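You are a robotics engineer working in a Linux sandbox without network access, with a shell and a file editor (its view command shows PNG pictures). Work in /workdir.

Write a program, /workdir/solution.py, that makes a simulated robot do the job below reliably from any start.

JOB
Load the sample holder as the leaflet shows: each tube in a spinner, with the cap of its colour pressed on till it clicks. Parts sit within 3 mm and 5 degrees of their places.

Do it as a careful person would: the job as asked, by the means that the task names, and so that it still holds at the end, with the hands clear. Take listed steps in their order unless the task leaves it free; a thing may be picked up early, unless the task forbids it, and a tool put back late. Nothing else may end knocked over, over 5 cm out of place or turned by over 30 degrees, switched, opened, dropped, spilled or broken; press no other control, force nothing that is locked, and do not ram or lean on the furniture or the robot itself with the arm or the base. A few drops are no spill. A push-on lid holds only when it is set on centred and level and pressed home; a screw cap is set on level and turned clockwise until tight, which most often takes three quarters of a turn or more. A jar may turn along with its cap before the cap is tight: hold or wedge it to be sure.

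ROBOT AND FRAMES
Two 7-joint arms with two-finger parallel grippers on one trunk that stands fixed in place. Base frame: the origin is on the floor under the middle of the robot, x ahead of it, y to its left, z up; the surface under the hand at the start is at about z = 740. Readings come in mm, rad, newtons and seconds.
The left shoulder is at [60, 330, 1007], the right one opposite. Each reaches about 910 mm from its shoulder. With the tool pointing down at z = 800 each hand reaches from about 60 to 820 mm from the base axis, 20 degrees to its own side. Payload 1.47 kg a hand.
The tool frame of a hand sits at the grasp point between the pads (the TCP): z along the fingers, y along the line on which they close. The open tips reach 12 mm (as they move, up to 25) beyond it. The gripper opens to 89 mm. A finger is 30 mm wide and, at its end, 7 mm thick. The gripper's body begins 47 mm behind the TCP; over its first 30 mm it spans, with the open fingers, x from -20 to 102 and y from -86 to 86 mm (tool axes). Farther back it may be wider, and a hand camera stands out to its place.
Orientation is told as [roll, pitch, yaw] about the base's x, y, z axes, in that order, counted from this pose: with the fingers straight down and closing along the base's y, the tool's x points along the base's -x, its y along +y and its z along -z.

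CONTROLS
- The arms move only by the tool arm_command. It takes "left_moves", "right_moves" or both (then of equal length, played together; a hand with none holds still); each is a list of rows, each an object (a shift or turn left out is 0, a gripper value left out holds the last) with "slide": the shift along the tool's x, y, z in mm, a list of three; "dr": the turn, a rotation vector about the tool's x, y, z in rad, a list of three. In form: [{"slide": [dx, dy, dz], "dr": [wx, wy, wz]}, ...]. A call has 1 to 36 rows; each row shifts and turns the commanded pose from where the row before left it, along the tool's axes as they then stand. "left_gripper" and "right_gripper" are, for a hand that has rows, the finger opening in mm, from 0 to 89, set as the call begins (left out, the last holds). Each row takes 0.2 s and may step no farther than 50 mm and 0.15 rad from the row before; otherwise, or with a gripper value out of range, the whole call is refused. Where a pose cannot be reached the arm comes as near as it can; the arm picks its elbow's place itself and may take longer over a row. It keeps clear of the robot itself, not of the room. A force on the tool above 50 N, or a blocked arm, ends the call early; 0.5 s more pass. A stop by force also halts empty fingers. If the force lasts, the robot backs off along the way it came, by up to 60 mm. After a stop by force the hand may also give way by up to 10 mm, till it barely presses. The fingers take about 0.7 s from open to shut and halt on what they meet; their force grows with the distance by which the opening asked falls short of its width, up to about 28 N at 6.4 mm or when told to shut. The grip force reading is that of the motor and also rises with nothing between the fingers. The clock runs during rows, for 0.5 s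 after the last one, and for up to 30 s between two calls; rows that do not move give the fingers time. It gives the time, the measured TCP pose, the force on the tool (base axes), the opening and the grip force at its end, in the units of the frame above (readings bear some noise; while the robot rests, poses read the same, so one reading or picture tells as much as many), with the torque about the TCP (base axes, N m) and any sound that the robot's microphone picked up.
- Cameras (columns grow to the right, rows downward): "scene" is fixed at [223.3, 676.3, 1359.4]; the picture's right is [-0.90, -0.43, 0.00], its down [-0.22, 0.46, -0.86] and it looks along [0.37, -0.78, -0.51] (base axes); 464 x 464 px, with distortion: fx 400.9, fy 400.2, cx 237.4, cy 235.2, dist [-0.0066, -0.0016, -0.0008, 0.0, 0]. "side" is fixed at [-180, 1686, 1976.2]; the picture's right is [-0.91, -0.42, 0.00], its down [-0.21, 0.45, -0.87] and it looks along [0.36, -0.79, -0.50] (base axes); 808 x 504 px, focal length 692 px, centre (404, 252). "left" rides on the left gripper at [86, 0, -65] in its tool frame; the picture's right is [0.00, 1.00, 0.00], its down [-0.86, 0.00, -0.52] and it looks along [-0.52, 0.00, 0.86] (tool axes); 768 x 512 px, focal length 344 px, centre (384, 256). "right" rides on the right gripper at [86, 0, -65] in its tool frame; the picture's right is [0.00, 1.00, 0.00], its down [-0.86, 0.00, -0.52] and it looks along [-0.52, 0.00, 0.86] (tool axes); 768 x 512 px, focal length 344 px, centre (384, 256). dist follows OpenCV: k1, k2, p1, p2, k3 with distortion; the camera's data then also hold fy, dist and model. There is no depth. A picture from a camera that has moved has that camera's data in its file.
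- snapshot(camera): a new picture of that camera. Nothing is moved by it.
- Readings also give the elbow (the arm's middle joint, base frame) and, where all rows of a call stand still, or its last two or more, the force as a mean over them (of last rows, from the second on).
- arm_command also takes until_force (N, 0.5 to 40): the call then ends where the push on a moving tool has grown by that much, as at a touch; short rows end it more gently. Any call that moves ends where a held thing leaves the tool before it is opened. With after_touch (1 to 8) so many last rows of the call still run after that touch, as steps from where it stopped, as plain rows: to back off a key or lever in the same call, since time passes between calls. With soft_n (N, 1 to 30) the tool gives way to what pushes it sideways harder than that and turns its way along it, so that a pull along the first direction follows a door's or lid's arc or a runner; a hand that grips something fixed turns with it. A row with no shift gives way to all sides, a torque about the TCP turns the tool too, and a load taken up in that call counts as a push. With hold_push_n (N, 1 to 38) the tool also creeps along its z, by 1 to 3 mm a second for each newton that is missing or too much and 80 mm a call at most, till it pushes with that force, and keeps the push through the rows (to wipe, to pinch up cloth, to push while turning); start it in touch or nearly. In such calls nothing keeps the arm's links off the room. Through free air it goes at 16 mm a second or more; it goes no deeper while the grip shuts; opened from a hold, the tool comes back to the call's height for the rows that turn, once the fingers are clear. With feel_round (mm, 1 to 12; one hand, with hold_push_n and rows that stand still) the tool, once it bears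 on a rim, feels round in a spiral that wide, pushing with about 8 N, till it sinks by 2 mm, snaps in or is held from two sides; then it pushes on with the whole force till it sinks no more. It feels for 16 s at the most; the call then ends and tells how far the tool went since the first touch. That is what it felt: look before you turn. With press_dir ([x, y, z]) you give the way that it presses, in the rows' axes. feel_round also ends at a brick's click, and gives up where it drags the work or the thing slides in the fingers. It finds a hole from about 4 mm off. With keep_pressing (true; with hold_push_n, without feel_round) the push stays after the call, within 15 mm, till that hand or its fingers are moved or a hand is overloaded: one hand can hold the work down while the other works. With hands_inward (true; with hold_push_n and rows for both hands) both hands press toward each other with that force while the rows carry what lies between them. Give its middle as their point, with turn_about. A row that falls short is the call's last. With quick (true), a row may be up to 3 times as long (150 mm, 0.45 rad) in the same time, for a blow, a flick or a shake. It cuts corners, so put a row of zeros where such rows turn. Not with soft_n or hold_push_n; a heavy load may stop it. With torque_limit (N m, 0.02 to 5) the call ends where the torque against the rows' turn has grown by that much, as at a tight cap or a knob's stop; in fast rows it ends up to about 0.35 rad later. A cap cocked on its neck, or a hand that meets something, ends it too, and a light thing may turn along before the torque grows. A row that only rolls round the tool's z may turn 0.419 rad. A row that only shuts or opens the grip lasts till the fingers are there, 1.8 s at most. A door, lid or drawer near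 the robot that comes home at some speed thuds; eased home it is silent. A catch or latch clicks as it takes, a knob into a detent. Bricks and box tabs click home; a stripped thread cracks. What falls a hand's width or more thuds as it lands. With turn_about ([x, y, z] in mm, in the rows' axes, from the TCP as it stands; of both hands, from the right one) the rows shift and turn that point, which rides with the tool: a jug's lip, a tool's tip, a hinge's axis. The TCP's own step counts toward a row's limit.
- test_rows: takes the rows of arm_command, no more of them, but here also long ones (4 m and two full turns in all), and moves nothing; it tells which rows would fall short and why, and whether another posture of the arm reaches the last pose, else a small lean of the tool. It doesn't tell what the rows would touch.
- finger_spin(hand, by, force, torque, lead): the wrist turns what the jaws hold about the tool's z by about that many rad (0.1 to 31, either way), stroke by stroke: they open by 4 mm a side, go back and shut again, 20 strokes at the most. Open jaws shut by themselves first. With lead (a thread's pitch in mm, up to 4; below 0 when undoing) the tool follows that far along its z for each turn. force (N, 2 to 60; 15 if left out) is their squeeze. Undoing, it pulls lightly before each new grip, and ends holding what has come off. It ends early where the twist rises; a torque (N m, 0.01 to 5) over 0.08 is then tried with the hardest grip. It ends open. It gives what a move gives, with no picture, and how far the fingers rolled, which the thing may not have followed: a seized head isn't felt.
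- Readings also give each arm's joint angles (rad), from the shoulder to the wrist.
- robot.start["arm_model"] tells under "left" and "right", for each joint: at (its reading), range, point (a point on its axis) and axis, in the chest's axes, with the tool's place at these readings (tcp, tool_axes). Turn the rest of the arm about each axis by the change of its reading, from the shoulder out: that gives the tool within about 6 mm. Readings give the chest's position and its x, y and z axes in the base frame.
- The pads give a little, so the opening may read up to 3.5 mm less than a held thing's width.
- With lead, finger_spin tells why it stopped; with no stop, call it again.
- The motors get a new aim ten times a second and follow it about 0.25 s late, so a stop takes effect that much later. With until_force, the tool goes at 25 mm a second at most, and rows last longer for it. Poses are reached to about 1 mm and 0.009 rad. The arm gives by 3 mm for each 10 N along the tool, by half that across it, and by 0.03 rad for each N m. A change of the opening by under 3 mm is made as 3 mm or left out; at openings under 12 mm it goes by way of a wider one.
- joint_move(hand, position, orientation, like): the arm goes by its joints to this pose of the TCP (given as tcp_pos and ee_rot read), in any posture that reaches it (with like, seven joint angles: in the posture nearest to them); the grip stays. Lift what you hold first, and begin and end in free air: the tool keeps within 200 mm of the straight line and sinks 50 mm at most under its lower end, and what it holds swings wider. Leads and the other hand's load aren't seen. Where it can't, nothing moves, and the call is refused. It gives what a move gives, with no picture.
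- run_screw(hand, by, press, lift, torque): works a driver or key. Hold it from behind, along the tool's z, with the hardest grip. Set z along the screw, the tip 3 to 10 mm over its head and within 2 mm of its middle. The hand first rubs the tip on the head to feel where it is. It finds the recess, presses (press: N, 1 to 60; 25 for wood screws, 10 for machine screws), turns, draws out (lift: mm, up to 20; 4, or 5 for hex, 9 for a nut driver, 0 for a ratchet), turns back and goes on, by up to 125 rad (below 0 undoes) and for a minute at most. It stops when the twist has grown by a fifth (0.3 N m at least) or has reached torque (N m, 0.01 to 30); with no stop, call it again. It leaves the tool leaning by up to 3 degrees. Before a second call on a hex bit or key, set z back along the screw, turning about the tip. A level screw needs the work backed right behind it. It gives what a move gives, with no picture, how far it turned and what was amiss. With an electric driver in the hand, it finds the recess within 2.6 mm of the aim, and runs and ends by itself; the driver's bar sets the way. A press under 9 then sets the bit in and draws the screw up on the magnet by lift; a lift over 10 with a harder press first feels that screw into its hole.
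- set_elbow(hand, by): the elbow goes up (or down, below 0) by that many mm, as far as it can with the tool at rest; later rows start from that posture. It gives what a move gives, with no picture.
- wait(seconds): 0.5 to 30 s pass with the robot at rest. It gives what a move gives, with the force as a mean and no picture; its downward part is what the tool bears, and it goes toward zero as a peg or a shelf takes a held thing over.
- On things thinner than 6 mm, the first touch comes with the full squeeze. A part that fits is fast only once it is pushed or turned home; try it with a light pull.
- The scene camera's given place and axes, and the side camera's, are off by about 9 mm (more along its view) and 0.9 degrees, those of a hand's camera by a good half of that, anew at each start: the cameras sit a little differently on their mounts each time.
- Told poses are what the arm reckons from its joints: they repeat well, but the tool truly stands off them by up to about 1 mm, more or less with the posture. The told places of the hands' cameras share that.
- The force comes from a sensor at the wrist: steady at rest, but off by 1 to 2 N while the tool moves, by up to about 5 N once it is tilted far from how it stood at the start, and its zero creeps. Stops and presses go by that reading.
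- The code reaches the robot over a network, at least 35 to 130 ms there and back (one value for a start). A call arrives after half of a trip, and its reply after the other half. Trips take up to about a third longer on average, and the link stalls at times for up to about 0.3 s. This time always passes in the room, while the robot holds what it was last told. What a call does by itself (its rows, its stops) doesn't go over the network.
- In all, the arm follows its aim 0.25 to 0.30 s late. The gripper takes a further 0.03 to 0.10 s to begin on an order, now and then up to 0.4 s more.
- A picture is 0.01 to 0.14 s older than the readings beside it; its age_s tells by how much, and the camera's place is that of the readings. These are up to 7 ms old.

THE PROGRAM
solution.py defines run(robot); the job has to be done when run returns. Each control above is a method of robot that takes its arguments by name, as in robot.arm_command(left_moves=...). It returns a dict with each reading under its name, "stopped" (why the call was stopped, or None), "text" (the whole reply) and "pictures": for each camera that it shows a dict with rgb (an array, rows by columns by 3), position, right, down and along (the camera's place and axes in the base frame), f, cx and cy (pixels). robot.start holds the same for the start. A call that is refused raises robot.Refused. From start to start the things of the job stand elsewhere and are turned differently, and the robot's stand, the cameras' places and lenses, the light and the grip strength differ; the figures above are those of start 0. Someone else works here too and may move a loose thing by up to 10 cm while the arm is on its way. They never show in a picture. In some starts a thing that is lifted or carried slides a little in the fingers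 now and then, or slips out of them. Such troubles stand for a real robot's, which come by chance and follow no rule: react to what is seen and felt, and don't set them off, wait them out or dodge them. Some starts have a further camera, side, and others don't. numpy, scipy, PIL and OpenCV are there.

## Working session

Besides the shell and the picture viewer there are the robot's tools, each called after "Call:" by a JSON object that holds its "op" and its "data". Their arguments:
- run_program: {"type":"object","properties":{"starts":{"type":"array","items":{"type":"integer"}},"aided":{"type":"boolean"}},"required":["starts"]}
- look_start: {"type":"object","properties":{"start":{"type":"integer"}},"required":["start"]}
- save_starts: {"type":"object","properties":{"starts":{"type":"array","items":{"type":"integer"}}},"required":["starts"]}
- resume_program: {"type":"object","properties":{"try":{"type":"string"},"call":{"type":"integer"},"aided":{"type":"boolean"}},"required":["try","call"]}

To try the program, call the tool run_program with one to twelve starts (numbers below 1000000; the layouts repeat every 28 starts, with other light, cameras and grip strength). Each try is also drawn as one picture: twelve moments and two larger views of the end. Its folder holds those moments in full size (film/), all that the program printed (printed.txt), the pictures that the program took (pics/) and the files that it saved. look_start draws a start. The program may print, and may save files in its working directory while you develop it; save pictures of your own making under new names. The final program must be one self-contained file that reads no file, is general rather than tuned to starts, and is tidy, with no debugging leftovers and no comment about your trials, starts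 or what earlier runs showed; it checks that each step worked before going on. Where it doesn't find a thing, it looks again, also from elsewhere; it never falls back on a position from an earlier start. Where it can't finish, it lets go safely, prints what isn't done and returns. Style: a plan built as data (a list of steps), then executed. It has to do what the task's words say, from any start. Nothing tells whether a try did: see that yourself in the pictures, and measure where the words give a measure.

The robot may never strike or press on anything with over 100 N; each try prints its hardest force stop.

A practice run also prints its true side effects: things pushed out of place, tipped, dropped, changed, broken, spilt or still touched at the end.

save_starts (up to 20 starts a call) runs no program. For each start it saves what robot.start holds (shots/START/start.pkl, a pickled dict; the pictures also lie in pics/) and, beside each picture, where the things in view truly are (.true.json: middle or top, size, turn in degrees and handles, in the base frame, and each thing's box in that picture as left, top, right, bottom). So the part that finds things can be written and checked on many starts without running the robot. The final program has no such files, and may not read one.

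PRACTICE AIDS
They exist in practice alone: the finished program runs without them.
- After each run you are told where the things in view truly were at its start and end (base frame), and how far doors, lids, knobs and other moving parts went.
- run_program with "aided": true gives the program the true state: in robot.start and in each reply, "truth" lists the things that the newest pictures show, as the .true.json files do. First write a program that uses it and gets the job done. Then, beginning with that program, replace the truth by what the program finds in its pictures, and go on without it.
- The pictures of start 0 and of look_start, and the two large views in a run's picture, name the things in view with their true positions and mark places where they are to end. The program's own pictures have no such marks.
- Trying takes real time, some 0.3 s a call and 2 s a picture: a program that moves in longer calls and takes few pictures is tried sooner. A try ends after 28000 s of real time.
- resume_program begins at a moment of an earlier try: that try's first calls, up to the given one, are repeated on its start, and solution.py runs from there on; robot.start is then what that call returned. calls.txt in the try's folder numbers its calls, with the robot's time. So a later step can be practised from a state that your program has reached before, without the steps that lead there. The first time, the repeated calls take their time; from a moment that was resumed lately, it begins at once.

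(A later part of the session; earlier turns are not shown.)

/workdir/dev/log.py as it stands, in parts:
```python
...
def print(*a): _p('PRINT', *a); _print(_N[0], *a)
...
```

Call:
{"op": "run_program", "data": {"starts": [63,39,40,41,43,44,45,46], "aided": true}}

```text
start 63: the program ran to its end; ended at 701 s after 414 calls; force stops 0; side effects: none; picture: runs/018_start63/film.png
truly, at the start (base frame, mm): spinner middle [493.0, 132.0, 767.0], turned 54.0 degrees; spinner middle [705.0, 45.0, 767.0], turned 169.0 degrees; spinner middle [563.0, 6.0, 767.0], turned 44.0 degrees; spinner middle [669.0, -299.0, 767.0], turned -89.0 degrees; red sample tube middle [765.0, 263.0, 841.0], turned -85.0 degrees; yellow sample tube middle [661.0, 254.0, 841.0], turned -85.0 degrees; blue sample tube middle [816.0, 268.0, 841.0], turned -85.0 degrees; green sample tube middle [713.0, 259.0, 841.0], turned -85.0 degrees; red cap middle [500.0, 85.0, 747.0], turned -39.0 degrees; yellow cap middle [516.0, -188.0, 759.0], turned -37.0 degrees; blue cap middle [574.0, 53.0, 747.0], turned -71.0 degrees; green cap middle [490.0, -150.0, 759.0], turned 0.0 degrees; thumb nut middle [540.0, 570.0, 767.0], turned -90.0 degrees; thumb nut middle [540.0, 510.0, 767.0], turned -90.0 degrees; thumb nut middle [605.0, 570.0, 767.0], turned -90.0 degrees; thumb nut middle [605.0, 510.0, 767.0], turned -90.0 degrees
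truly, at the end (base frame, mm): spinner middle [645.0, 118.0, 816.0], turned 96.0 degrees; spinner middle [645.0, -38.0, 816.0], turned 176.0 degrees; spinner middle [646.0, 66.0, 816.0], turned 120.0 degrees; spinner middle [645.0, 14.0, 816.0], turned -131.0 degrees; red sample tube middle [645.0, 118.0, 841.0], turned -98.0 degrees; yellow sample tube middle [646.0, 66.0, 841.0], turned -100.0 degrees; blue sample tube middle [645.0, 14.0, 841.0], turned -102.0 degrees; green sample tube middle [645.0, -38.0, 841.0], turned -113.0 degrees; red cap middle [645.0, 118.0, 926.0], turned -30.0 degrees; yellow cap middle [645.0, 66.0, 927.0], turned 15.0 degrees; blue cap middle [645.0, 14.0, 926.0], turned -73.0 degrees; green cap middle [645.0, -38.0, 927.0], turned -18.0 degrees; thumb nut middle [540.0, 510.0, 767.0], turned -90.0 degrees; spinner board middle [536.0, -195.0, 757.0], turned -97.0 degrees; thumb nut middle [540.0, 570.0, 767.0], turned -90.0 degrees
414 done: the holder is loaded
calls 414 cpu 114

start 39: the program ran to its end; ended at 628 s after 393 calls; force stops 0; side effects: none; picture: runs/018_start39/film.png
truly, at the start (base frame, mm): spinner middle [734.0, 19.0, 767.0], turned -117.0 degrees; spinner middle [521.0, 88.0, 767.0], turned 105.0 degrees; spinner middle [749.0, -146.0, 767.0], turned 160.0 degrees; spinner middle [749.0, 79.0, 767.0], turned 8.0 degrees; red sample tube middle [684.0, 250.0, 841.0], turned -85.0 degrees; yellow sample tube middle [580.0, 241.0, 841.0], turned -85.0 degrees; blue sample tube middle [736.0, 254.0, 841.0], turned -85.0 degrees; green sample tube middle [632.0, 246.0, 841.0], turned -85.0 degrees; red cap middle [541.0, -278.0, 747.0], turned -135.0 degrees; yellow cap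 middle [713.0, 109.0, 747.0], turned -168.0 degrees; blue cap middle [532.0, 39.0, 747.0], turned 88.0 degrees; green cap middle [578.0, 41.0, 747.0], turned 30.0 degrees; spinner board middle [615.0, -180.0, 757.0], turned -90.0 degrees; tube holder middle [658.0, 248.0, 766.0], turned -85.0 degrees
truly, at the end (base frame, mm): spinner middle [645.0, 66.0, 816.0], turned -116.0 degrees; spinner middle [645.0, 119.0, 816.0], turned 149.0 degrees; spinner middle [644.0, -38.0, 816.0], turned -179.0 degrees; spinner middle [645.0, 15.0, 816.0], turned -10.0 degrees; red sample tube middle [645.0, 119.0, 841.0], turned -100.0 degrees; yellow sample tube middle [644.0, 66.0, 841.0], turned 5.0 degrees; blue sample tube middle [645.0, 14.0, 841.0], turned -100.0 degrees; green sample tube middle [645.0, -38.0, 841.0], turned -175.0 degrees; red cap middle [645.0, 118.0, 926.0], turned 103.0 degrees; yellow cap middle [644.0, 66.0, 926.0], turned -123.0 degrees; blue cap middle [646.0, 14.0, 927.0], turned 29.0 degrees; green cap middle [645.0, -37.0, 927.0], turned 32.0 degrees; thumb nut middle [540.0, 510.0, 767.0], turned -90.0 degrees; thumb nut middle [540.0, 570.0, 767.0], turned -90.0 degrees
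393 done: the holder is loaded
calls 393 cpu 82

start 40: the program ran to its end; ended at 610 s after 391 calls; force stops 0; side effects: none; picture: runs/018_start40/film.png
truly, at the start (base frame, mm): spinner middle [441.0, -200.0, 767.0], turned 81.0 degrees; spinner middle [733.0, 44.0, 767.0], turned -123.0 degrees; spinner middle [674.0, -171.0, 779.0], turned -111.0 degrees; spinner middle [573.0, 57.0, 767.0], turned -162.0 degrees; red sample tube middle [778.0, 206.0, 841.0], turned -106.0 degrees; yellow sample tube middle [678.0, 234.0, 841.0], turned -106.0 degrees; blue sample tube middle [828.0, 191.0, 841.0], turned -106.0 degrees; green sample tube middle [728.0, 220.0, 841.0], turned -106.0 degrees; red cap middle [585.0, -328.0, 747.0], turned 144.0 degrees; yellow cap middle [492.0, -50.0, 747.0], turned 169.0 degrees; blue cap middle [644.0, -257.0, 759.0], turned 102.0 degrees; green cap middle [490.0, -296.0, 747.0], turned -42.0 degrees; spinner board middle [632.0, -234.0, 757.0], turned -70.0 degrees; thumb nut middle [540.0, 460.0, 767.0], turned -90.0 degrees; thumb nut middle [605.0, 460.0, 767.0], turned -90.0 degrees; tube holder middle [753.0, 213.0, 766.0], turned -106.0 degrees
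truly, at the end (base frame, mm): spinner middle [645.0, 69.0, 816.0], turned 119.0 degrees; spinner middle [645.0, -88.0, 816.0], turned -137.0 degrees; spinner middle [645.0, -36.0, 816.0], turned -98.0 degrees; spinner middle [645.0, 16.0, 816.0], turned -156.0 degrees; red sample tube middle [644.0, 68.0, 841.0], turned -121.0 degrees; yellow sample tube middle [645.0, 16.0, 841.0], turned -122.0 degrees; blue sample tube middle [645.0, -36.0, 841.0], turned -153.0 degrees; green sample tube middle [645.0, -88.0, 841.0], turned -135.0 degrees; red cap middle [644.0, 68.0, 926.0], turned -127.0 degrees; yellow cap middle [645.0, 16.0, 927.0], turned 79.0 degrees; blue cap middle [645.0, -36.0, 927.0], turned 28.0 degrees; green cap middle [645.0, -88.0, 927.0], turned -113.0 degrees; thumb nut middle [540.0, 460.0, 767.0], turned -90.0 degrees; thumb nut middle [540.0, 520.0, 767.0], turned -90.0 degrees; thumb nut middle [605.0, 460.0, 767.0], turned -90.0 degrees
391 done: the holder is loaded
calls 391 cpu 84

start 41: the program ran to its end; ended at 632 s after 421 calls; force stops 0; side effects: none; picture: runs/018_start41/film.png
truly, at the start (base frame, mm): spinner middle [593.0, -49.0, 767.0], turned 68.0 degrees; spinner middle [591.0, -101.0, 767.0], turned 26.0 degrees; spinner middle [748.0, -386.0, 767.0], turned -72.0 degrees; spinner middle [732.0, -63.0, 767.0], turned 136.0 degrees; red sample tube middle [645.0, 157.0, 841.0], turned -84.0 degrees; yellow sample tube middle [542.0, 146.0, 841.0], turned -84.0 degrees; blue sample tube middle [697.0, 163.0, 841.0], turned -84.0 degrees; green sample tube middle [594.0, 152.0, 841.0], turned -84.0 degrees; red cap middle [599.0, -377.0, 747.0], turned 165.0 degrees; yellow cap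 middle [737.0, -114.0, 747.0], turned 149.0 degrees; blue cap middle [487.0, -398.0, 747.0], turned -116.0 degrees; green cap middle [743.0, -337.0, 747.0], turned -43.0 degrees; tube holder middle [620.0, 154.0, 766.0], turned -84.0 degrees; thumb nut middle [540.0, 410.0, 767.0], turned -90.0 degrees; spinner board middle [615.0, -280.0, 757.0], turned -90.0 degrees; thumb nut middle [605.0, 410.0, 767.0], turned -90.0 degrees
truly, at the end (base frame, mm): spinner middle [645.0, -34.0, 816.0], turned 69.0 degrees; spinner middle [644.0, 18.0, 816.0], turned 30.0 degrees; spinner middle [646.0, -138.0, 816.0], turned -30.0 degrees; spinner middle [645.0, -86.0, 816.0], turned 150.0 degrees; red sample tube middle [644.0, 18.0, 841.0], turned -99.0 degrees; yellow sample tube middle [645.0, -34.0, 841.0], turned -101.0 degrees; blue sample tube middle [644.0, -86.0, 841.0], turned -117.0 degrees; green sample tube middle [646.0, -138.0, 841.0], turned -98.0 degrees; red cap middle [645.0, 18.0, 927.0], turned 75.0 degrees; yellow cap middle [645.0, -34.0, 927.0], turned 149.0 degrees; blue cap middle [644.0, -86.0, 926.0], turned -177.0 degrees; green cap middle [646.0, -138.0, 926.0], turned -27.0 degrees; thumb nut middle [540.0, 410.0, 767.0], turned -90.0 degrees; thumb nut middle [540.0, 470.0, 767.0], turned -90.0 degrees; thumb nut middle [605.0, 410.0, 767.0], turned -90.0 degrees; thumb nut middle [605.0, 470.0, 767.0], turned -90.0 degrees
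421 done: the holder is loaded
calls 421 cpu 81

start 43: the program ran to its end; ended at 630 s after 408 calls; force stops 0; side effects: none; picture: runs/018_start43/film.png
truly, at the start (base frame, mm): spinner middle [777.0, -89.0, 767.0], turned -109.0 degrees; spinner middle [608.0, -256.0, 767.0], turned 40.0 degrees; spinner middle [554.0, 99.0, 767.0], turned 56.0 degrees; spinner middle [569.0, 31.0, 767.0], turned -127.0 degrees; red sample tube middle [689.0, 294.0, 841.0], turned -53.0 degrees; yellow sample tube middle [607.0, 231.0, 841.0], turned -53.0 degrees; blue sample tube middle [730.0, 326.0, 841.0], turned -53.0 degrees; green sample tube middle [648.0, 262.0, 841.0], turned -53.0 degrees; red cap middle [566.0, -284.0, 747.0], turned -11.0 degrees; yellow cap middle [647.0, 73.0, 747.0], turned -137.0 degrees; blue cap middle [688.0, -110.0, 747.0], turned 103.0 degrees; green cap middle [506.0, -263.0, 747.0], turned 110.0 degrees; spinner board middle [665.0, -180.0, 757.0], turned -90.0 degrees; tube holder middle [669.0, 278.0, 766.0], turned -53.0 degrees
truly, at the end (base frame, mm): spinner middle [695.0, -38.0, 816.0], turned -90.0 degrees; spinner middle [695.0, 14.0, 816.0], turned -89.0 degrees; spinner middle [695.0, 118.0, 816.0], turned 150.0 degrees; spinner middle [695.0, 66.0, 816.0], turned 151.0 degrees; red sample tube middle [695.0, 118.0, 841.0], turned -66.0 degrees; yellow sample tube middle [695.0, 66.0, 841.0], turned -142.0 degrees; blue sample tube middle [694.0, 14.0, 841.0], turned -61.0 degrees; green sample tube middle [694.0, -38.0, 841.0], turned -156.0 degrees; red cap middle [695.0, 118.0, 926.0], turned -116.0 degrees; yellow cap middle [695.0, 66.0, 926.0], turned -138.0 degrees; blue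 cap middle [695.0, 15.0, 927.0], turned 73.0 degrees; green cap middle [695.0, -38.0, 927.0], turned -10.0 degrees; thumb nut middle [590.0, 510.0, 767.0], turned -90.0 degrees
408 done: the holder is loaded
calls 408 cpu 84

start 44: the program ran to its end; ended at 636 s after 425 calls; force stops 0; side effects: none; picture: runs/018_start44/film.png
truly, at the start (base frame, mm): spinner middle [712.0, -77.0, 767.0], turned -64.0 degrees; spinner middle [560.0, -48.0, 767.0], turned -36.0 degrees; spinner middle [721.0, 41.0, 767.0], turned -70.0 degrees; spinner middle [496.0, 101.0, 767.0], turned 134.0 degrees; red sample tube middle [731.0, 286.0, 841.0], turned -63.0 degrees; yellow sample tube middle [638.0, 240.0, 841.0], turned -63.0 degrees; blue sample tube middle [778.0, 310.0, 841.0], turned -63.0 degrees; green sample tube middle [685.0, 263.0, 841.0], turned -63.0 degrees; red cap middle [597.0, -287.0, 747.0], turned 60.0 degrees; yellow cap middle [747.0, -249.0, 747.0], turned -168.0 degrees; blue cap middle [521.0, -93.0, 747.0], turned -153.0 degrees; green cap middle [543.0, -263.0, 747.0], turned 0.0 degrees; thumb nut middle [540.0, 510.0, 767.0], turned -90.0 degrees; tube holder middle [708.0, 275.0, 766.0], turned -63.0 degrees; spinner board middle [603.0, -193.0, 757.0], turned -89.0 degrees; thumb nut middle [605.0, 510.0, 767.0], turned -90.0 degrees
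truly, at the end (base frame, mm): spinner middle [646.0, 14.0, 816.0], turned -60.0 degrees; spinner middle [645.0, 67.0, 816.0], turned 1.0 degrees; spinner middle [645.0, -38.0, 816.0], turned -61.0 degrees; spinner middle [644.0, 118.0, 816.0], turned -180.0 degrees; red sample tube middle [645.0, 118.0, 841.0], turned -79.0 degrees; yellow sample tube middle [644.0, 67.0, 841.0], turned -78.0 degrees; blue sample tube middle [646.0, 14.0, 841.0], turned -93.0 degrees; green sample tube middle [644.0, -38.0, 841.0], turned -93.0 degrees; red cap middle [645.0, 118.0, 926.0], turned -45.0 degrees; yellow cap middle [644.0, 67.0, 926.0], turned -139.0 degrees; blue cap middle [646.0, 14.0, 926.0], turned -151.0 degrees; green cap middle [644.0, -38.0, 926.0], turned 45.0 degrees; thumb nut middle [540.0, 510.0, 767.0], turned -90.0 degrees; thumb nut middle [540.0, 570.0, 767.0], turned -90.0 degrees
425 done: the holder is loaded
calls 425 cpu 81

start 45: the program ran to its end; ended at 622 s after 409 calls; force stops 0; side effects: none; picture: runs/018_start45/film.png
truly, at the start (base frame, mm): spinner middle [707.0, -111.0, 767.0], turned 70.0 degrees; spinner middle [695.0, -168.0, 767.0], turned 90.0 degrees; spinner middle [670.0, -322.0, 779.0], turned -157.0 degrees; spinner middle [510.0, 36.0, 767.0], turned -61.0 degrees; red sample tube middle [715.0, 169.0, 841.0], turned -93.0 degrees; yellow sample tube middle [611.0, 175.0, 841.0], turned -93.0 degrees; blue sample tube middle [767.0, 166.0, 841.0], turned -93.0 degrees; green sample tube middle [663.0, 172.0, 841.0], turned -93.0 degrees; red cap middle [756.0, -190.0, 747.0], turned 89.0 degrees; yellow cap middle [480.0, -239.0, 747.0], turned -20.0 degrees; blue cap middle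 [521.0, -129.0, 747.0], turned -167.0 degrees; green cap middle [750.0, -94.0, 747.0], turned 76.0 degrees; thumb nut middle [540.0, 410.0, 767.0], turned -90.0 degrees; tube holder middle [689.0, 170.0, 766.0], turned -93.0 degrees; thumb nut middle [605.0, 410.0, 767.0], turned -90.0 degrees; thumb nut middle [540.0, 470.0, 767.0], turned -90.0 degrees
truly, at the end (base frame, mm): spinner middle [645.0, -138.0, 816.0], turned 72.0 degrees; spinner middle [645.0, -86.0, 816.0], turned 90.0 degrees; spinner middle [645.0, -33.0, 816.0], turned -180.0 degrees; spinner middle [645.0, 18.0, 816.0], turned -140.0 degrees; red sample tube middle [645.0, 18.0, 841.0], turned -110.0 degrees; yellow sample tube middle [645.0, -33.0, 841.0], turned -114.0 degrees; blue sample tube middle [645.0, -86.0, 841.0], turned -124.0 degrees; green sample tube middle [644.0, -138.0, 841.0], turned -168.0 degrees; red cap middle [645.0, 18.0, 927.0], turned 97.0 degrees; yellow cap middle [645.0, -33.0, 926.0], turned 19.0 degrees; blue cap middle [645.0, -86.0, 926.0], turned -171.0 degrees; green cap middle [645.0, -138.0, 927.0], turned 90.0 degrees; thumb nut middle [540.0, 410.0, 767.0], turned -90.0 degrees; thumb nut middle [540.0, 470.0, 767.0], turned -90.0 degrees; thumb nut middle [605.0, 410.0, 767.0], turned -90.0 degrees; thumb nut middle [605.0, 470.0, 767.0], turned -90.0 degrees
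409 done: the holder is loaded
calls 409 cpu 83

start 46: the program ran to its end; ended at 713 s after 429 calls; force stops 0; side effects: none; picture: runs/018_start46/film.png
truly, at the start (base frame, mm): spinner middle [619.0, -149.0, 767.0], turned 174.0 degrees; spinner middle [650.0, -316.0, 767.0], turned -112.0 degrees; spinner middle [748.0, -29.0, 767.0], turned -80.0 degrees; spinner middle [719.0, -187.0, 779.0], turned 105.0 degrees; red sample tube middle [673.0, 233.0, 841.0], turned -86.0 degrees; yellow sample tube middle [569.0, 226.0, 841.0], turned -86.0 degrees; blue sample tube middle [725.0, 236.0, 841.0], turned -86.0 degrees; green sample tube middle [621.0, 230.0, 841.0], turned -86.0 degrees; red cap middle [634.0, -74.0, 747.0], turned 154.0 degrees; yellow cap middle [495.0, -230.0, 747.0], turned -71.0 degrees; blue cap middle [537.0, -275.0, 747.0], turned -174.0 degrees; green cap middle [565.0, -21.0, 747.0], turned 11.0 degrees; thumb nut middle [590.0, 520.0, 767.0], turned -90.0 degrees; thumb nut middle [590.0, 460.0, 767.0], turned -90.0 degrees; thumb nut middle [655.0, 520.0, 767.0], turned -90.0 degrees; thumb nut middle [655.0, 460.0, 767.0], turned -90.0 degrees
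truly, at the end (base frame, mm): spinner middle [695.0, 16.0, 816.0], turned -176.0 degrees; spinner middle [694.0, -36.0, 816.0], turned 30.0 degrees; spinner middle [695.0, 68.0, 816.0], turned 135.0 degrees; spinner middle [695.0, -88.0, 816.0], turned 123.0 degrees; red sample tube middle [695.0, 68.0, 841.0], turned -102.0 degrees; yellow sample tube middle [695.0, 15.0, 841.0], turned -115.0 degrees; blue sample tube middle [694.0, -36.0, 841.0], turned -118.0 degrees; green sample tube middle [696.0, -88.0, 841.0], turned -87.0 degrees; red cap middle [695.0, 68.0, 926.0], turned 153.0 degrees; yellow cap middle [695.0, 15.0, 926.0], turned -40.0 degrees; blue cap middle [695.0, -36.0, 927.0], turned 65.0 degrees; green cap middle [695.0, -88.0, 927.0], turned 86.0 degrees; thumb nut middle [590.0, 460.0, 767.0], turned -90.0 degrees
429 done: the holder is loaded
calls 429 cpu 101
```

```bash
cd /workdir; cat > dev/odd.py <<'EOF'
"anomalies in runs: odd.py dirs"
import sys,re,pickle,numpy as np
for d in sys.argv[1:]:
    L=open(d+'/log.txt').read().splitlines(); o=[]; part=''; n=0; cost=''
    for l in L:
        w=l.split()
        if len(w)<2: continue
        c=w[0]
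        if w[1]=='TAKE':
            part=' '.join(w[2:4]) if w[2]!='spinner' else 'spinner'; n=0; cost=float(re.search(r' [lr] ([\d.]+) w',l)[1])
            if cost>5: o.append(f'{c} {part} cost {cost}')
        elif w[1]=='STAGE': o.append(f'{c} stage')
        elif w[1]=='PRINT' and 'done: the' not in l: o.append(l.strip()[:110])
        elif w[1]=='REFUSED': o.append(f'{c} refused')
        elif w[1]=='!' and not re.search('snap|it sank',l): o.append(l.strip()[:110])
        elif w[1]=='search': o.append(f'{c} S{w[4]}')
        elif w[1]=='feel' and w[2] in('13','12','14') and w[4]=='True' and 'foot' in l and part!='spinner' and float(w[7])>6: o.append(f'{c} {part} rim')
        elif w[1]=='feel' and w[3] in('24N','32N'): o.append(f'{c} {part} {w[3]}')
        elif w[1]=='feel' and 'pos' in l and w[4]=='True': o.append(f'{c} {part} touch')
        elif w[1] in('held','grip','settle','seated'):
            v=[np.array(x.split(),float) for x in re.findall(r'\[([^\]]*)\]',l)]; m=re.search(r' m([\d.]+)',l)
            if not v: o.append(l.strip()); continue
            if (m and float(m[1])<.45) or np.abs(v[0]).max()>(1 if w[1]=='held' else 2.5) or (len(v)>1 and np.abs(v[1]).max()>2.2): o.append(f'{part}: '+' '.join(w))
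    print(d[5:],'; '.join(o))
EOF
python3 dev/odd.py runs/018_* runs/017_start3[368]
```

```text
018_start39 124 S0.6; green tube: 169 held [-0.36 0.15 -1.06] dt0.1 t0.2 m0.90 err [0. 0.8 0.2] tt 0; 281 red cap rim; 287 red cap rim
018_start40 spinner: 47 grip [ 0.39 1.08 -0.11] t0.1 m0.87 err [0.2 2.4 0.1] tt 0; spinner: 51 held [-0.08 -0.01 -1.15] dt0.3 t0.8 m0.84 err [-1.6 1.8 0.2] tt 1; spinner: 101 held [-0.3 1.5 0.04] dt0.2 t0.7 m0.86 err [-1.1 0.4 0.7] tt 1
018_start41 spinner: 50 held [0.05 0.24 0.19] dt0.1 t0.2 m0.39 err [-3.6 -2.8 1.5] tt 0; 56 S0.9; 79 S1.1; 123 S0.3; green tube: 158 settle [ 0.1 3.5 -0.01] m0.90 err [-0.8 2.7 0.3] tt 0; blue cap: 248 held [-0.13 0.11 -1.73] dt0.0 t0.3 m0.70 err [ 0.9 -0.1 0.5] tt 1; 279 red cap rim; 285 red cap rim; 319 yellow cap rim; 325 yellow cap rim; 328 yellow cap rim; 334 yellow cap rim; 366 green cap rim; 369 green cap rim
018_start43 spinner: 96 held [-0.73 -0.77 -0.78] dt0.9 t1.2 m0.85 err [-2. -2.7 -0.6] tt 1; spinner: 109 settle [-0.81 -1.29 -0.12] m0.95 err [-1.9 -3. 0.5] tt 0; spinner: 113 grip [-0.78 -0.89 -0.15] t0.1 m0.86 err [-2.7 -3.9 -0.6] tt 0; spinner: 117 held [-0.38 0.06 -0.51] dt0.3 t0.4 m0.71 err [-1.5 -4.6 0.6] tt 0; red cap: 275 grip [ 2.09 -1.44 -0.06] t0.0 m0.94 err [ 2.7 -1.9 -0.5] tt 0; red cap: 280 held [-0.07 0. -0.19] dt0.0 t0.7 m0.87 err [-1.8 -3.5 -0.6] tt 1; 283 red cap rim; 289 red cap rim; blue cap: 309 settle [ 0.12 -1.44 -0.02] m0.96 err [-0.9 -3.2 0.8] tt 0; blue cap: 313 grip [0.07 0.01 0. ] t0.0 m0.00 err [ 0.1 -3.2 -0.2] tt 0; blue cap: 317 held [-0.11 0.01 -0.1 ] dt0.0 t0.2 m0.83 err [-0.8 -2.5 -0.4] tt 0; blue cap: 329 seated [-0.41 0.05 -0.11] t0.0 err [-1. -2.3 -1.1] tt 1; 329 yellow cap cost 5.1; yellow cap: 336 settle [-2.59 -0.42 -0.01] m0.99 err [-2.6 -1.4 0.5] tt 0; yellow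 cap: 340 grip [-1.8 -0.17 -0.05] t0.0 m0.82 err [-4.4 -0.6 -0.6] tt 0; yellow cap: 344 held [-0.03 0.02 -0.18] dt0.0 t0.1 m0.85 err [-3.8 -0.7 -0.2] tt 1; 349 yellow cap rim; 355 yellow cap rim
018_start44 spinner: 73 held [-0.08 -0.18 0.09] dt0.1 t0.2 m0.80 err [ 0.7 2.4 -0.1] tt 0; 79 S-0.3; spinner: 119 grip [-4.65 1.17 -0.13] t0.0 m0.88 err [-4.7 -0.2 -0.1] tt 0; spinner: 123 held [ 2.88 0.02 -1. ] dt0.8 t1.3 m0.85 err [-2.1 -0.2 -0.4] tt 0; green tube: 169 held [-0.48 -0.25 -2.02] dt0.6 t0.7 m0.93 err [-1.1 -0.5 0.3] tt 0; blue cap: 244 settle [-2.7 0.71 -0.06] m0.94 err [-3.3 1.4 0.6] tt 0; blue cap: 248 grip [ 0.21 0.68 -0. ] t0.0 m0.51 err [-3.1 0. -0.4] tt 0; blue cap: 252 held [ 0. -0.04 -0.04] dt0.0 t0.9 m0.55 err [-3.6 -0.8 0.4] tt 1; 258 blue cap rim; 261 blue cap rim; 267 blue cap rim; 273 blue cap rim; 279 blue cap rim; 285 blue cap rim; 368 yellow cap rim; 373 yellow cap rim
018_start45 spinner: 50 held [-0.06 0.31 -1.2 ] dt0.6 t0.6 m0.86 err [-0.5 -0.9 -0.3] tt 0; spinner: 119 held [-0.67 0.52 -1.8 ] dt0.8 t1.2 m0.85 err [-0.5 1.3 0.1] tt 0; yellow tube: 132 settle [0.01 2.29 0.02] m0.88 err [-0.4 2.6 0.5] tt 0; green tube: 157 settle [0.88 2.21 0.03] m0.89 err [0. 2.3 0.4] tt 0; 250 yellow cap rim; 256 yellow cap rim; blue cap: 277 grip [-0.37 0.72 0. ] t0.0 m0.81 err [-0.5 2.7 0.1] tt 0; blue cap: 281 held [-0.02 0.11 -0.11] dt0.0 t0.5 m0.81 err [-0.7 2.7 1.1] tt 1; green cap: 302 settle [0.26 0.17 0. ] m0.96 err [-0.9 2.3 1.1] tt 0; 313 green cap rim; 317 green cap rim; 350 red cap rim; 356 red cap rim
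018_start46 37 stage; spinner: 90 held [-0.05 0.4 -0.11] dt0.2 t0.5 m0.53 err [-2.6 -1.4 0.4] tt 0; 95 S0.1; spinner: 137 held [-0.05 0.2 -0.12] dt0.1 t0.3 m0.29 err [ 0.2 -1.9 0.6] tt 0; 143 S0.4; yellow tube: 152 settle [-0.31 2.69 0. ] m0.91 err [-0.6 2.9 0.3] tt 0; 303 blue cap rim; 309 blue cap rim; 339 green cap rim; 345 green cap rim; red cap: 364 settle [-2.94 -0.37 -0.04] m0.97 err [-3.2 0.5 1.1] tt 0; 375 red cap rim; 378 red cap rim
018_start63 37 stage; 53 stage; 53 green cap cost 7.2; 134 S0.8; spinner: 155 held [-1.61 -0.41 -1.62] dt1.7 t1.4 m0.69 err [ 0.6 1.2 -0.2] tt 0; 162 S-0.9
017_start33 spinner: 126 held [-0.08 -0.09 -0.19] dt0.1 t0.4 m0.81 err [-2.4 -0.7 -0.1] tt 0; red cap: 321 settle [ 0.42 -2.5 -0. ] m0.98 err [ 0.6 -2.6 0.8] tt 0; red cap: 325 grip [ 0.38 -0.81 -0. ] t0.0 m0.68 err [-0. -3.4 -0.2] tt 0; red cap: 329 held [ 0.01 -0.03 -0.01] dt0.0 t0.4 m0.87 err [ 0.5 -3.2 0.4] tt 1; red cap: 343 seated [ 1.28 -0.56 1.14] t0.3 err [ 1. -2.9 0.1] tt 1
017_start36 spinner: 98 held [-0.17 0.4 1.33] dt0.6 t1.0 m0.83 err [-1.5 -3. 1.2] tt 1; blue tube: 226 held [ 0.06 0.15 -1.4 ] dt0.0 t0.1 m0.88 err [-0.6 1.5 -0.3] tt 0
017_start38 37 stage; blue cap: 48 grip [ 1.15 0. -0. ] t0.0 m0.00 err [ 0.2 0.5 -0.3] tt 0; 58 stage; 58 spinner cost 7.5; 117 stage; spinner: 178 held [-0.33 -1.53 -0.01] dt0.5 t0.6 m0.83 err [-1. -1.3 0.6] tt 0; green cap: 436 grip [ 0.31 -0.12 0.04] t0.0 m0.39 err [ 1. 0.4 -0.4] tt 0; green cap: 440 held [ 0.01 -0.04 0.03] dt0.0 t0.4 m0.34 err [ 0.4 1.1 -0.1] tt 0
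```

Call:
{"op": "run_program", "data": {"starts": [47,48,49,50,51,52,53,54,83], "aided": true}}

```text
start 47: the program ran to its end; ended at 697 s after 394 calls; force stops 0; side effects: none; picture: runs/019_start47/film.png
truly, at the start (base frame, mm): spinner middle [759.0, -138.0, 767.0], turned 7.0 degrees; spinner middle [590.0, 108.0, 767.0], turned -141.0 degrees; spinner middle [735.0, -20.0, 767.0], turned 75.0 degrees; spinner middle [451.0, -90.0, 767.0], turned 99.0 degrees; red sample tube middle [683.0, 230.0, 841.0], turned -117.0 degrees; yellow sample tube middle [591.0, 278.0, 841.0], turned -117.0 degrees; blue sample tube middle [729.0, 206.0, 841.0], turned -117.0 degrees; green sample tube middle [637.0, 254.0, 841.0], turned -117.0 degrees; red cap middle [491.0, -40.0, 747.0], turned -169.0 degrees; yellow cap middle [558.0, -277.0, 747.0], turned -33.0 degrees; blue cap middle [508.0, -296.0, 747.0], turned 93.0 degrees; green cap middle [482.0, -134.0, 747.0], turned 25.0 degrees; tube holder middle [660.0, 242.0, 766.0], turned -117.0 degrees; spinner board middle [620.0, -204.0, 757.0], turned -89.0 degrees
truly, at the end (base frame, mm): spinner middle [645.0, -37.0, 816.0], turned 30.0 degrees; spinner middle [645.0, 66.0, 816.0], turned -146.0 degrees; spinner middle [645.0, 14.0, 816.0], turned 90.0 degrees; spinner middle [646.0, 118.0, 816.0], turned 60.0 degrees; red sample tube middle [646.0, 118.0, 841.0], turned -131.0 degrees; yellow sample tube middle [644.0, 66.0, 841.0], turned -25.0 degrees; blue sample tube middle [644.0, 14.0, 841.0], turned -132.0 degrees; green sample tube middle [645.0, -38.0, 841.0], turned 151.0 degrees; red cap middle [645.0, 119.0, 927.0], turned -154.0 degrees; yellow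 cap middle [645.0, 66.0, 927.0], turned 73.0 degrees; blue cap middle [645.0, 14.0, 927.0], turned -130.0 degrees; green cap middle [646.0, -39.0, 927.0], turned 114.0 degrees; thumb nut middle [540.0, 510.0, 767.0], turned -90.0 degrees; thumb nut middle [540.0, 570.0, 767.0], turned -90.0 degrees
394 done: the holder is loaded
calls 394 cpu 98

start 48: the program ran to its end; ended at 699 s after 382 calls; force stops 0; side effects: none; picture: runs/019_start48/film.png
truly, at the start (base frame, mm): spinner middle [610.0, -94.0, 767.0], turned -148.0 degrees; spinner middle [541.0, -385.0, 767.0], turned 179.0 degrees; spinner middle [719.0, -198.0, 767.0], turned -26.0 degrees; spinner middle [677.0, -378.0, 767.0], turned -64.0 degrees; red sample tube middle [749.0, 144.0, 841.0], turned -101.0 degrees; yellow sample tube middle [647.0, 164.0, 841.0], turned -101.0 degrees; blue sample tube middle [800.0, 134.0, 841.0], turned -101.0 degrees; green sample tube middle [698.0, 154.0, 841.0], turned -101.0 degrees; red cap middle [542.0, -151.0, 747.0], turned 29.0 degrees; yellow cap middle [761.0, -179.0, 747.0], turned -23.0 degrees; blue cap middle [591.0, -288.0, 759.0], turned -79.0 degrees; green cap middle [658.0, -303.0, 759.0], turned 176.0 degrees; thumb nut middle [590.0, 410.0, 767.0], turned -90.0 degrees; tube holder middle [723.0, 149.0, 766.0], turned -101.0 degrees; thumb nut middle [655.0, 410.0, 767.0], turned -90.0 degrees; spinner board middle [693.0, -304.0, 757.0], turned -96.0 degrees
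truly, at the end (base frame, mm): spinner middle [695.0, -34.0, 816.0], turned -130.0 degrees; spinner middle [695.0, 18.0, 816.0], turned 80.0 degrees; spinner middle [695.0, -137.0, 816.0], turned -30.0 degrees; spinner middle [695.0, -86.0, 816.0], turned 32.0 degrees; red sample tube middle [695.0, 18.0, 841.0], turned -100.0 degrees; yellow sample tube middle [695.0, -33.0, 841.0], turned -131.0 degrees; blue sample tube middle [694.0, -86.0, 841.0], turned -116.0 degrees; green sample tube middle [695.0, -137.0, 841.0], turned -161.0 degrees; red cap middle [695.0, 18.0, 927.0], turned 45.0 degrees; yellow cap middle [695.0, -34.0, 927.0], turned -52.0 degrees; blue cap middle [694.0, -86.0, 926.0], turned 26.0 degrees; green cap middle [695.0, -138.0, 927.0], turned 177.0 degrees; thumb nut middle [590.0, 410.0, 767.0], turned -90.0 degrees; thumb nut middle [590.0, 470.0, 767.0], turned -90.0 degrees
382 done: the holder is loaded
calls 382 cpu 99

start 49: the program did not end by itself; ended at 52 s after 37 calls; force stops 0; side effects: none; picture: runs/019_start49/film.png
truly, at the start (base frame, mm): spinner middle [533.0, -107.0, 767.0], turned 52.0 degrees; spinner middle [562.0, 0.0, 767.0], turned -94.0 degrees; spinner middle [445.0, -365.0, 767.0], turned -58.0 degrees; spinner middle [538.0, -180.0, 767.0], turned 83.0 degrees; red sample tube middle [617.0, 140.0, 841.0], turned -76.0 degrees; yellow sample tube middle [516.0, 115.0, 841.0], turned -76.0 degrees; blue sample tube middle [668.0, 152.0, 841.0], turned -76.0 degrees; green sample tube middle [567.0, 127.0, 841.0], turned -76.0 degrees; red cap middle [622.0, -216.0, 747.0], turned 29.0 degrees; yellow cap middle [695.0, -136.0, 747.0], turned 155.0 degrees; blue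 cap middle [717.0, -406.0, 747.0], turned -156.0 degrees; green cap middle [500.0, -185.0, 747.0], turned 147.0 degrees; tube holder middle [592.0, 133.0, 766.0], turned -76.0 degrees; spinner board middle [567.0, -292.0, 757.0], turned -90.0 degrees
truly, at the end (base frame, mm): spinner middle [533.0, -107.0, 767.0], turned 52.0 degrees; spinner middle [562.0, 0.0, 767.0], turned -94.0 degrees; spinner middle [445.0, -365.0, 767.0], turned -58.0 degrees; spinner middle [538.0, -180.0, 767.0], turned 83.0 degrees; red sample tube middle [617.0, 140.0, 841.0], turned -76.0 degrees; yellow sample tube middle [516.0, 115.0, 841.0], turned -76.0 degrees; blue sample tube middle [668.0, 152.0, 841.0], turned -76.0 degrees; green sample tube middle [567.0, 127.0, 841.0], turned -76.0 degrees; red cap middle [622.0, -216.0, 747.0], turned 29.0 degrees; yellow cap middle [695.0, -136.0, 747.0], turned 155.0 degrees; blue cap middle [717.0, -406.0, 747.0], turned -156.0 degrees; green cap middle [500.0, -185.0, 747.0], turned 147.0 degrees; thumb nut middle [540.0, 410.0, 767.0], turned -90.0 degrees; thumb nut middle [540.0, 470.0, 767.0], turned -90.0 degrees; spinner board middle [567.0, -292.0, 757.0], turned -90.0 degrees; thumb nut middle [605.0, 410.0, 767.0], turned -90.0 degrees

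start 50: the program ran to its end; ended at 768 s after 421 calls; force stops 0; side effects: none; picture: runs/019_start50/film.png
truly, at the start (base frame, mm): spinner middle [666.0, -173.0, 779.0], turned -174.0 degrees; spinner middle [706.0, -357.0, 767.0], turned -6.0 degrees; spinner middle [571.0, -9.0, 767.0], turned -139.0 degrees; spinner middle [796.0, 84.0, 767.0], turned -175.0 degrees; red sample tube middle [693.0, 211.0, 841.0], turned -87.0 degrees; yellow sample tube middle [589.0, 205.0, 841.0], turned -87.0 degrees; blue sample tube middle [745.0, 214.0, 841.0], turned -87.0 degrees; green sample tube middle [641.0, 208.0, 841.0], turned -87.0 degrees; red cap middle [611.0, 56.0, 747.0], turned -155.0 degrees; yellow cap middle [740.0, -314.0, 747.0], turned -71.0 degrees; blue cap middle [558.0, -244.0, 759.0], turned 120.0 degrees; green cap middle [630.0, -124.0, 747.0], turned -62.0 degrees; thumb nut middle [590.0, 520.0, 767.0], turned -90.0 degrees; thumb nut middle [590.0, 460.0, 767.0], turned -90.0 degrees; thumb nut middle [655.0, 520.0, 767.0], turned -90.0 degrees; red gasket middle [600.0, 890.0, 769.0], turned -90.0 degrees
truly, at the end (base frame, mm): spinner middle [695.0, 16.0, 816.0], turned 112.0 degrees; spinner middle [695.0, -36.0, 816.0], turned 31.0 degrees; spinner middle [695.0, 69.0, 816.0], turned 150.0 degrees; spinner middle [694.0, -88.0, 816.0], turned 150.0 degrees; red sample tube middle [695.0, 69.0, 841.0], turned -101.0 degrees; yellow sample tube middle [695.0, 16.0, 841.0], turned -116.0 degrees; blue sample tube middle [694.0, -36.0, 841.0], turned -117.0 degrees; green sample tube middle [694.0, -88.0, 841.0], turned -87.0 degrees; red cap middle [696.0, 68.0, 927.0], turned -169.0 degrees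; yellow cap middle [696.0, 16.0, 927.0], turned -12.0 degrees; blue cap middle [695.0, -36.0, 927.0], turned -120.0 degrees; green cap middle [695.0, -88.0, 927.0], turned -63.0 degrees; thumb nut middle [590.0, 460.0, 767.0], turned -90.0 degrees; spinner board middle [601.0, -235.0, 757.0], turned -81.0 degrees
421 done: the holder is loaded
calls 421 cpu 102

start 51: the program ran to its end; ended at 818 s after 448 calls; force stops 0; side effects: none; picture: runs/019_start51/film.png
truly, at the start (base frame, mm): spinner middle [729.0, -204.0, 767.0], turned 60.0 degrees; spinner middle [466.0, -224.0, 767.0], turned -20.0 degrees; spinner middle [756.0, -75.0, 767.0], turned 162.0 degrees; spinner middle [744.0, 60.0, 767.0], turned -41.0 degrees; red sample tube middle [634.0, 182.0, 841.0], turned -77.0 degrees; yellow sample tube middle [532.0, 159.0, 841.0], turned -77.0 degrees; blue sample tube middle [685.0, 193.0, 841.0], turned -77.0 degrees; green sample tube middle [583.0, 171.0, 841.0], turned -77.0 degrees; red cap middle [451.0, -304.0, 747.0], turned 3.0 degrees; yellow cap middle [743.0, -329.0, 747.0], turned 135.0 degrees; blue cap middle [447.0, -260.0, 747.0], turned -3.0 degrees; green cap middle [598.0, -354.0, 747.0], turned -102.0 degrees; thumb nut middle [540.0, 470.0, 767.0], turned -90.0 degrees; thumb nut middle [540.0, 410.0, 767.0], turned -90.0 degrees; thumb nut middle [605.0, 470.0, 767.0], turned -90.0 degrees; thumb nut middle [605.0, 410.0, 767.0], turned -90.0 degrees
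truly, at the end (base frame, mm): spinner middle [645.0, -34.0, 816.0], turned 75.0 degrees; spinner middle [645.0, 18.0, 816.0], turned 29.0 degrees; spinner middle [645.0, -138.0, 816.0], turned 163.0 degrees; spinner middle [644.0, -86.0, 816.0], turned -60.0 degrees; red sample tube middle [645.0, 18.0, 841.0], turned -92.0 degrees; yellow sample tube middle [645.0, -34.0, 841.0], turned -94.0 degrees; blue sample tube middle [644.0, -86.0, 841.0], turned -107.0 degrees; green sample tube middle [646.0, -137.0, 841.0], turned -107.0 degrees; red cap middle [646.0, 19.0, 927.0], turned -103.0 degrees; yellow cap middle [645.0, -34.0, 926.0], turned 145.0 degrees; blue cap middle [644.0, -86.0, 926.0], turned -76.0 degrees; green cap middle [645.0, -138.0, 927.0], turned -69.0 degrees; thumb nut middle [540.0, 410.0, 767.0], turned -90.0 degrees; thumb nut middle [540.0, 470.0, 767.0], turned -90.0 degrees; thumb nut middle [605.0, 410.0, 767.0], turned -90.0 degrees; thumb nut middle [605.0, 470.0, 767.0], turned -90.0 degrees
261 load cap 1 of 4: the fingers shut to 0 mm, not on the blue cap
448 done: the holder is loaded
calls 448 cpu 115

start 52: the program ran to its end; ended at 727 s after 400 calls; force stops 0; side effects: none; picture: runs/019_start52/film.png
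truly, at the start (base frame, mm): spinner middle [602.0, -199.0, 767.0], turned -18.0 degrees; spinner middle [522.0, -163.0, 767.0], turned -82.0 degrees; spinner middle [758.0, -36.0, 767.0], turned 172.0 degrees; spinner middle [582.0, 14.0, 767.0], turned 50.0 degrees; red sample tube middle [714.0, 183.0, 841.0], turned -82.0 degrees; yellow sample tube middle [610.0, 169.0, 841.0], turned -82.0 degrees; blue sample tube middle [765.0, 190.0, 841.0], turned -82.0 degrees; green sample tube middle [662.0, 176.0, 841.0], turned -82.0 degrees; red cap middle [613.0, -322.0, 759.0], turned -99.0 degrees; yellow cap middle [693.0, -20.0, 747.0], turned 42.0 degrees; blue cap middle [484.0, -184.0, 747.0], turned 140.0 degrees; green cap middle [477.0, -47.0, 747.0], turned 129.0 degrees; spinner board middle [630.0, -320.0, 757.0], turned -80.0 degrees; thumb nut middle [540.0, 410.0, 767.0], turned -90.0 degrees; leaflet middle [884.0, -150.0, 873.0], turned -90.0 degrees; thumb nut middle [605.0, 410.0, 767.0], turned -90.0 degrees
truly, at the end (base frame, mm): spinner middle [645.0, -86.0, 816.0], turned 31.0 degrees; spinner middle [645.0, 19.0, 816.0], turned -66.0 degrees; spinner middle [645.0, -138.0, 816.0], turned -150.0 degrees; spinner middle [645.0, -34.0, 816.0], turned 53.0 degrees; red sample tube middle [646.0, 19.0, 841.0], turned -97.0 degrees; yellow sample tube middle [645.0, -34.0, 841.0], turned -97.0 degrees; blue sample tube middle [645.0, -86.0, 841.0], turned -111.0 degrees; green sample tube middle [645.0, -138.0, 841.0], turned -82.0 degrees; red cap middle [646.0, 19.0, 926.0], turned -38.0 degrees; yellow cap middle [645.0, -34.0, 927.0], turned 146.0 degrees; blue cap middle [645.0, -86.0, 927.0], turned -145.0 degrees; green cap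 middle [646.0, -138.0, 927.0], turned 114.0 degrees; thumb nut middle [540.0, 410.0, 767.0], turned -90.0 degrees; thumb nut middle [540.0, 470.0, 767.0], turned -90.0 degrees; thumb nut middle [605.0, 410.0, 767.0], turned -90.0 degrees; thumb nut middle [605.0, 470.0, 767.0], turned -90.0 degrees
400 done: the holder is loaded
calls 400 cpu 112

start 53: the program ran to its end; ended at 927 s after 492 calls; force stops 0; side effects: none; picture: runs/019_start53/film.png
truly, at the start (base frame, mm): spinner middle [425.0, -210.0, 767.0], turned -22.0 degrees; spinner middle [483.0, 8.0, 767.0], turned 48.0 degrees; spinner middle [671.0, -302.0, 767.0], turned -19.0 degrees; spinner middle [532.0, -245.0, 767.0], turned -27.0 degrees; red sample tube middle [726.0, 291.0, 841.0], turned -59.0 degrees; yellow sample tube middle [637.0, 238.0, 841.0], turned -59.0 degrees; blue sample tube middle [771.0, 318.0, 841.0], turned -59.0 degrees; green sample tube middle [681.0, 264.0, 841.0], turned -59.0 degrees; red cap middle [662.0, -239.0, 747.0], turned -94.0 degrees; yellow cap middle [719.0, -86.0, 747.0], turned 149.0 degrees; blue cap middle [745.0, 9.0, 747.0], turned 69.0 degrees; green cap middle [525.0, -162.0, 759.0], turned 160.0 degrees; thumb nut middle [540.0, 570.0, 767.0], turned -90.0 degrees; thumb nut middle [540.0, 510.0, 767.0], turned -90.0 degrees; thumb nut middle [605.0, 570.0, 767.0], turned -90.0 degrees; thumb nut middle [605.0, 510.0, 767.0], turned -90.0 degrees
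truly, at the end (base frame, mm): spinner middle [645.0, 67.0, 816.0], turned 30.0 degrees; spinner middle [645.0, 14.0, 816.0], turned 139.0 degrees; spinner middle [645.0, 118.0, 816.0], turned 45.0 degrees; spinner middle [645.0, -38.0, 816.0], turned -90.0 degrees; red sample tube middle [644.0, 118.0, 841.0], turned -73.0 degrees; yellow sample tube middle [645.0, 66.0, 841.0], turned -74.0 degrees; blue sample tube middle [645.0, 14.0, 841.0], turned -88.0 degrees; green sample tube middle [645.0, -38.0, 841.0], turned -89.0 degrees; red cap middle [645.0, 118.0, 927.0], turned -37.0 degrees; yellow cap middle [645.0, 67.0, 926.0], turned 120.0 degrees; blue cap middle [645.0, 14.0, 926.0], turned 85.0 degrees; green cap middle [645.0, -37.0, 927.0], turned -169.0 degrees; thumb nut middle [540.0, 510.0, 767.0], turned -90.0 degrees; spinner board middle [551.0, -172.0, 757.0], turned -95.0 degrees; thumb nut middle [540.0, 570.0, 767.0], turned -90.0 degrees
492 done: the holder is loaded
calls 492 cpu 161

start 54: the program ran to its end; ended at 691 s after 377 calls; force stops 0; side effects: none; picture: runs/019_start54/film.png
truly, at the start (base frame, mm): spinner middle [588.0, -303.0, 767.0], turned 92.0 degrees; spinner middle [486.0, 123.0, 767.0], turned -162.0 degrees; spinner middle [533.0, -26.0, 767.0], turned 177.0 degrees; spinner middle [599.0, -211.0, 779.0], turned -175.0 degrees; red sample tube middle [619.0, 249.0, 841.0], turned -109.0 degrees; yellow sample tube middle [520.0, 282.0, 841.0], turned -109.0 degrees; blue sample tube middle [668.0, 232.0, 841.0], turned -109.0 degrees; green sample tube middle [569.0, 266.0, 841.0], turned -109.0 degrees; red cap middle [490.0, 59.0, 747.0], turned -58.0 degrees; yellow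 cap middle [658.0, -197.0, 759.0], turned -152.0 degrees; blue cap middle [498.0, 16.0, 747.0], turned -81.0 degrees; green cap middle [479.0, -167.0, 747.0], turned 39.0 degrees; tube holder middle [594.0, 257.0, 766.0], turned -109.0 degrees; spinner board middle [615.0, -199.0, 757.0], turned -90.0 degrees; leaflet middle [837.0, 55.0, 873.0], turned -90.0 degrees
truly, at the end (base frame, mm): spinner middle [645.0, 14.0, 816.0], turned -151.0 degrees; spinner middle [645.0, 118.0, 816.0], turned -123.0 degrees; spinner middle [645.0, 66.0, 816.0], turned -111.0 degrees; spinner middle [645.0, -38.0, 816.0], turned 120.0 degrees; red sample tube middle [645.0, 118.0, 841.0], turned 143.0 degrees; yellow sample tube middle [644.0, 66.0, 841.0], turned -21.0 degrees; blue sample tube middle [645.0, 14.0, 841.0], turned -125.0 degrees; green sample tube middle [645.0, -38.0, 841.0], turned 100.0 degrees; red cap middle [645.0, 118.0, 927.0], turned -51.0 degrees; yellow cap middle [644.0, 66.0, 926.0], turned -93.0 degrees; blue cap middle [646.0, 15.0, 927.0], turned -172.0 degrees; green cap middle [646.0, -39.0, 927.0], turned 102.0 degrees; thumb nut middle [540.0, 510.0, 767.0], turned -90.0 degrees; tube holder middle [594.0, 257.0, 766.0], turned -109.0 degrees; thumb nut middle [540.0, 570.0, 767.0], turned -90.0 degrees
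377 done: the holder is loaded
calls 377 cpu 101

start 83: the program ran to its end; ended at 990 s after 506 calls; force stops 0; side effects: none; picture: runs/019_start83/film.png
truly, at the start (base frame, mm): spinner middle [713.0, -20.0, 767.0], turned 132.0 degrees; spinner middle [746.0, -94.0, 753.0], turned 153.0 degrees; spinner middle [606.0, 70.0, 779.0], turned 135.0 degrees; spinner middle [726.0, 100.0, 767.0], turned -128.0 degrees; red sample tube middle [694.0, 268.0, 841.0], turned -83.0 degrees; yellow sample tube middle [591.0, 255.0, 841.0], turned -83.0 degrees; blue sample tube middle [746.0, 275.0, 841.0], turned -83.0 degrees; green sample tube middle [643.0, 261.0, 841.0], turned -83.0 degrees; yellow cap middle [641.0, -288.0, 747.0], turned 33.0 degrees; blue cap middle [557.0, -270.0, 747.0], turned -15.0 degrees; green cap middle [582.0, -91.0, 747.0], turned -114.0 degrees; thumb nut middle [540.0, 570.0, 767.0], turned -90.0 degrees; thumb nut middle [540.0, 510.0, 767.0], turned -90.0 degrees; thumb nut middle [605.0, 570.0, 767.0], turned -90.0 degrees; spinner board middle [622.0, -179.0, 757.0], turned -90.0 degrees; thumb nut middle [605.0, 510.0, 767.0], turned -90.0 degrees
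truly, at the end (base frame, mm): spinner middle [645.0, 118.0, 816.0], turned -104.0 degrees; spinner middle [644.0, 66.0, 816.0], turned -120.0 degrees; spinner middle [645.0, 14.0, 816.0], turned 133.0 degrees; spinner middle [645.0, -38.0, 816.0], turned -143.0 degrees; red sample tube middle [644.0, 118.0, 841.0], turned -97.0 degrees; yellow sample tube middle [644.0, 67.0, 841.0], turned 9.0 degrees; blue sample tube middle [645.0, 14.0, 841.0], turned -111.0 degrees; green sample tube middle [645.0, -38.0, 841.0], turned -112.0 degrees; red cap middle [644.0, 118.0, 926.0], turned 120.0 degrees; yellow cap middle [645.0, 66.0, 927.0], turned -86.0 degrees; blue cap middle [645.0, 14.0, 926.0], turned 81.0 degrees; green cap middle [646.0, -38.0, 927.0], turned -158.0 degrees; thumb nut middle [540.0, 510.0, 767.0], turned -90.0 degrees; thumb nut middle [540.0, 570.0, 767.0], turned -90.0 degrees
506 done: the holder is loaded
calls 506 cpu 189
```

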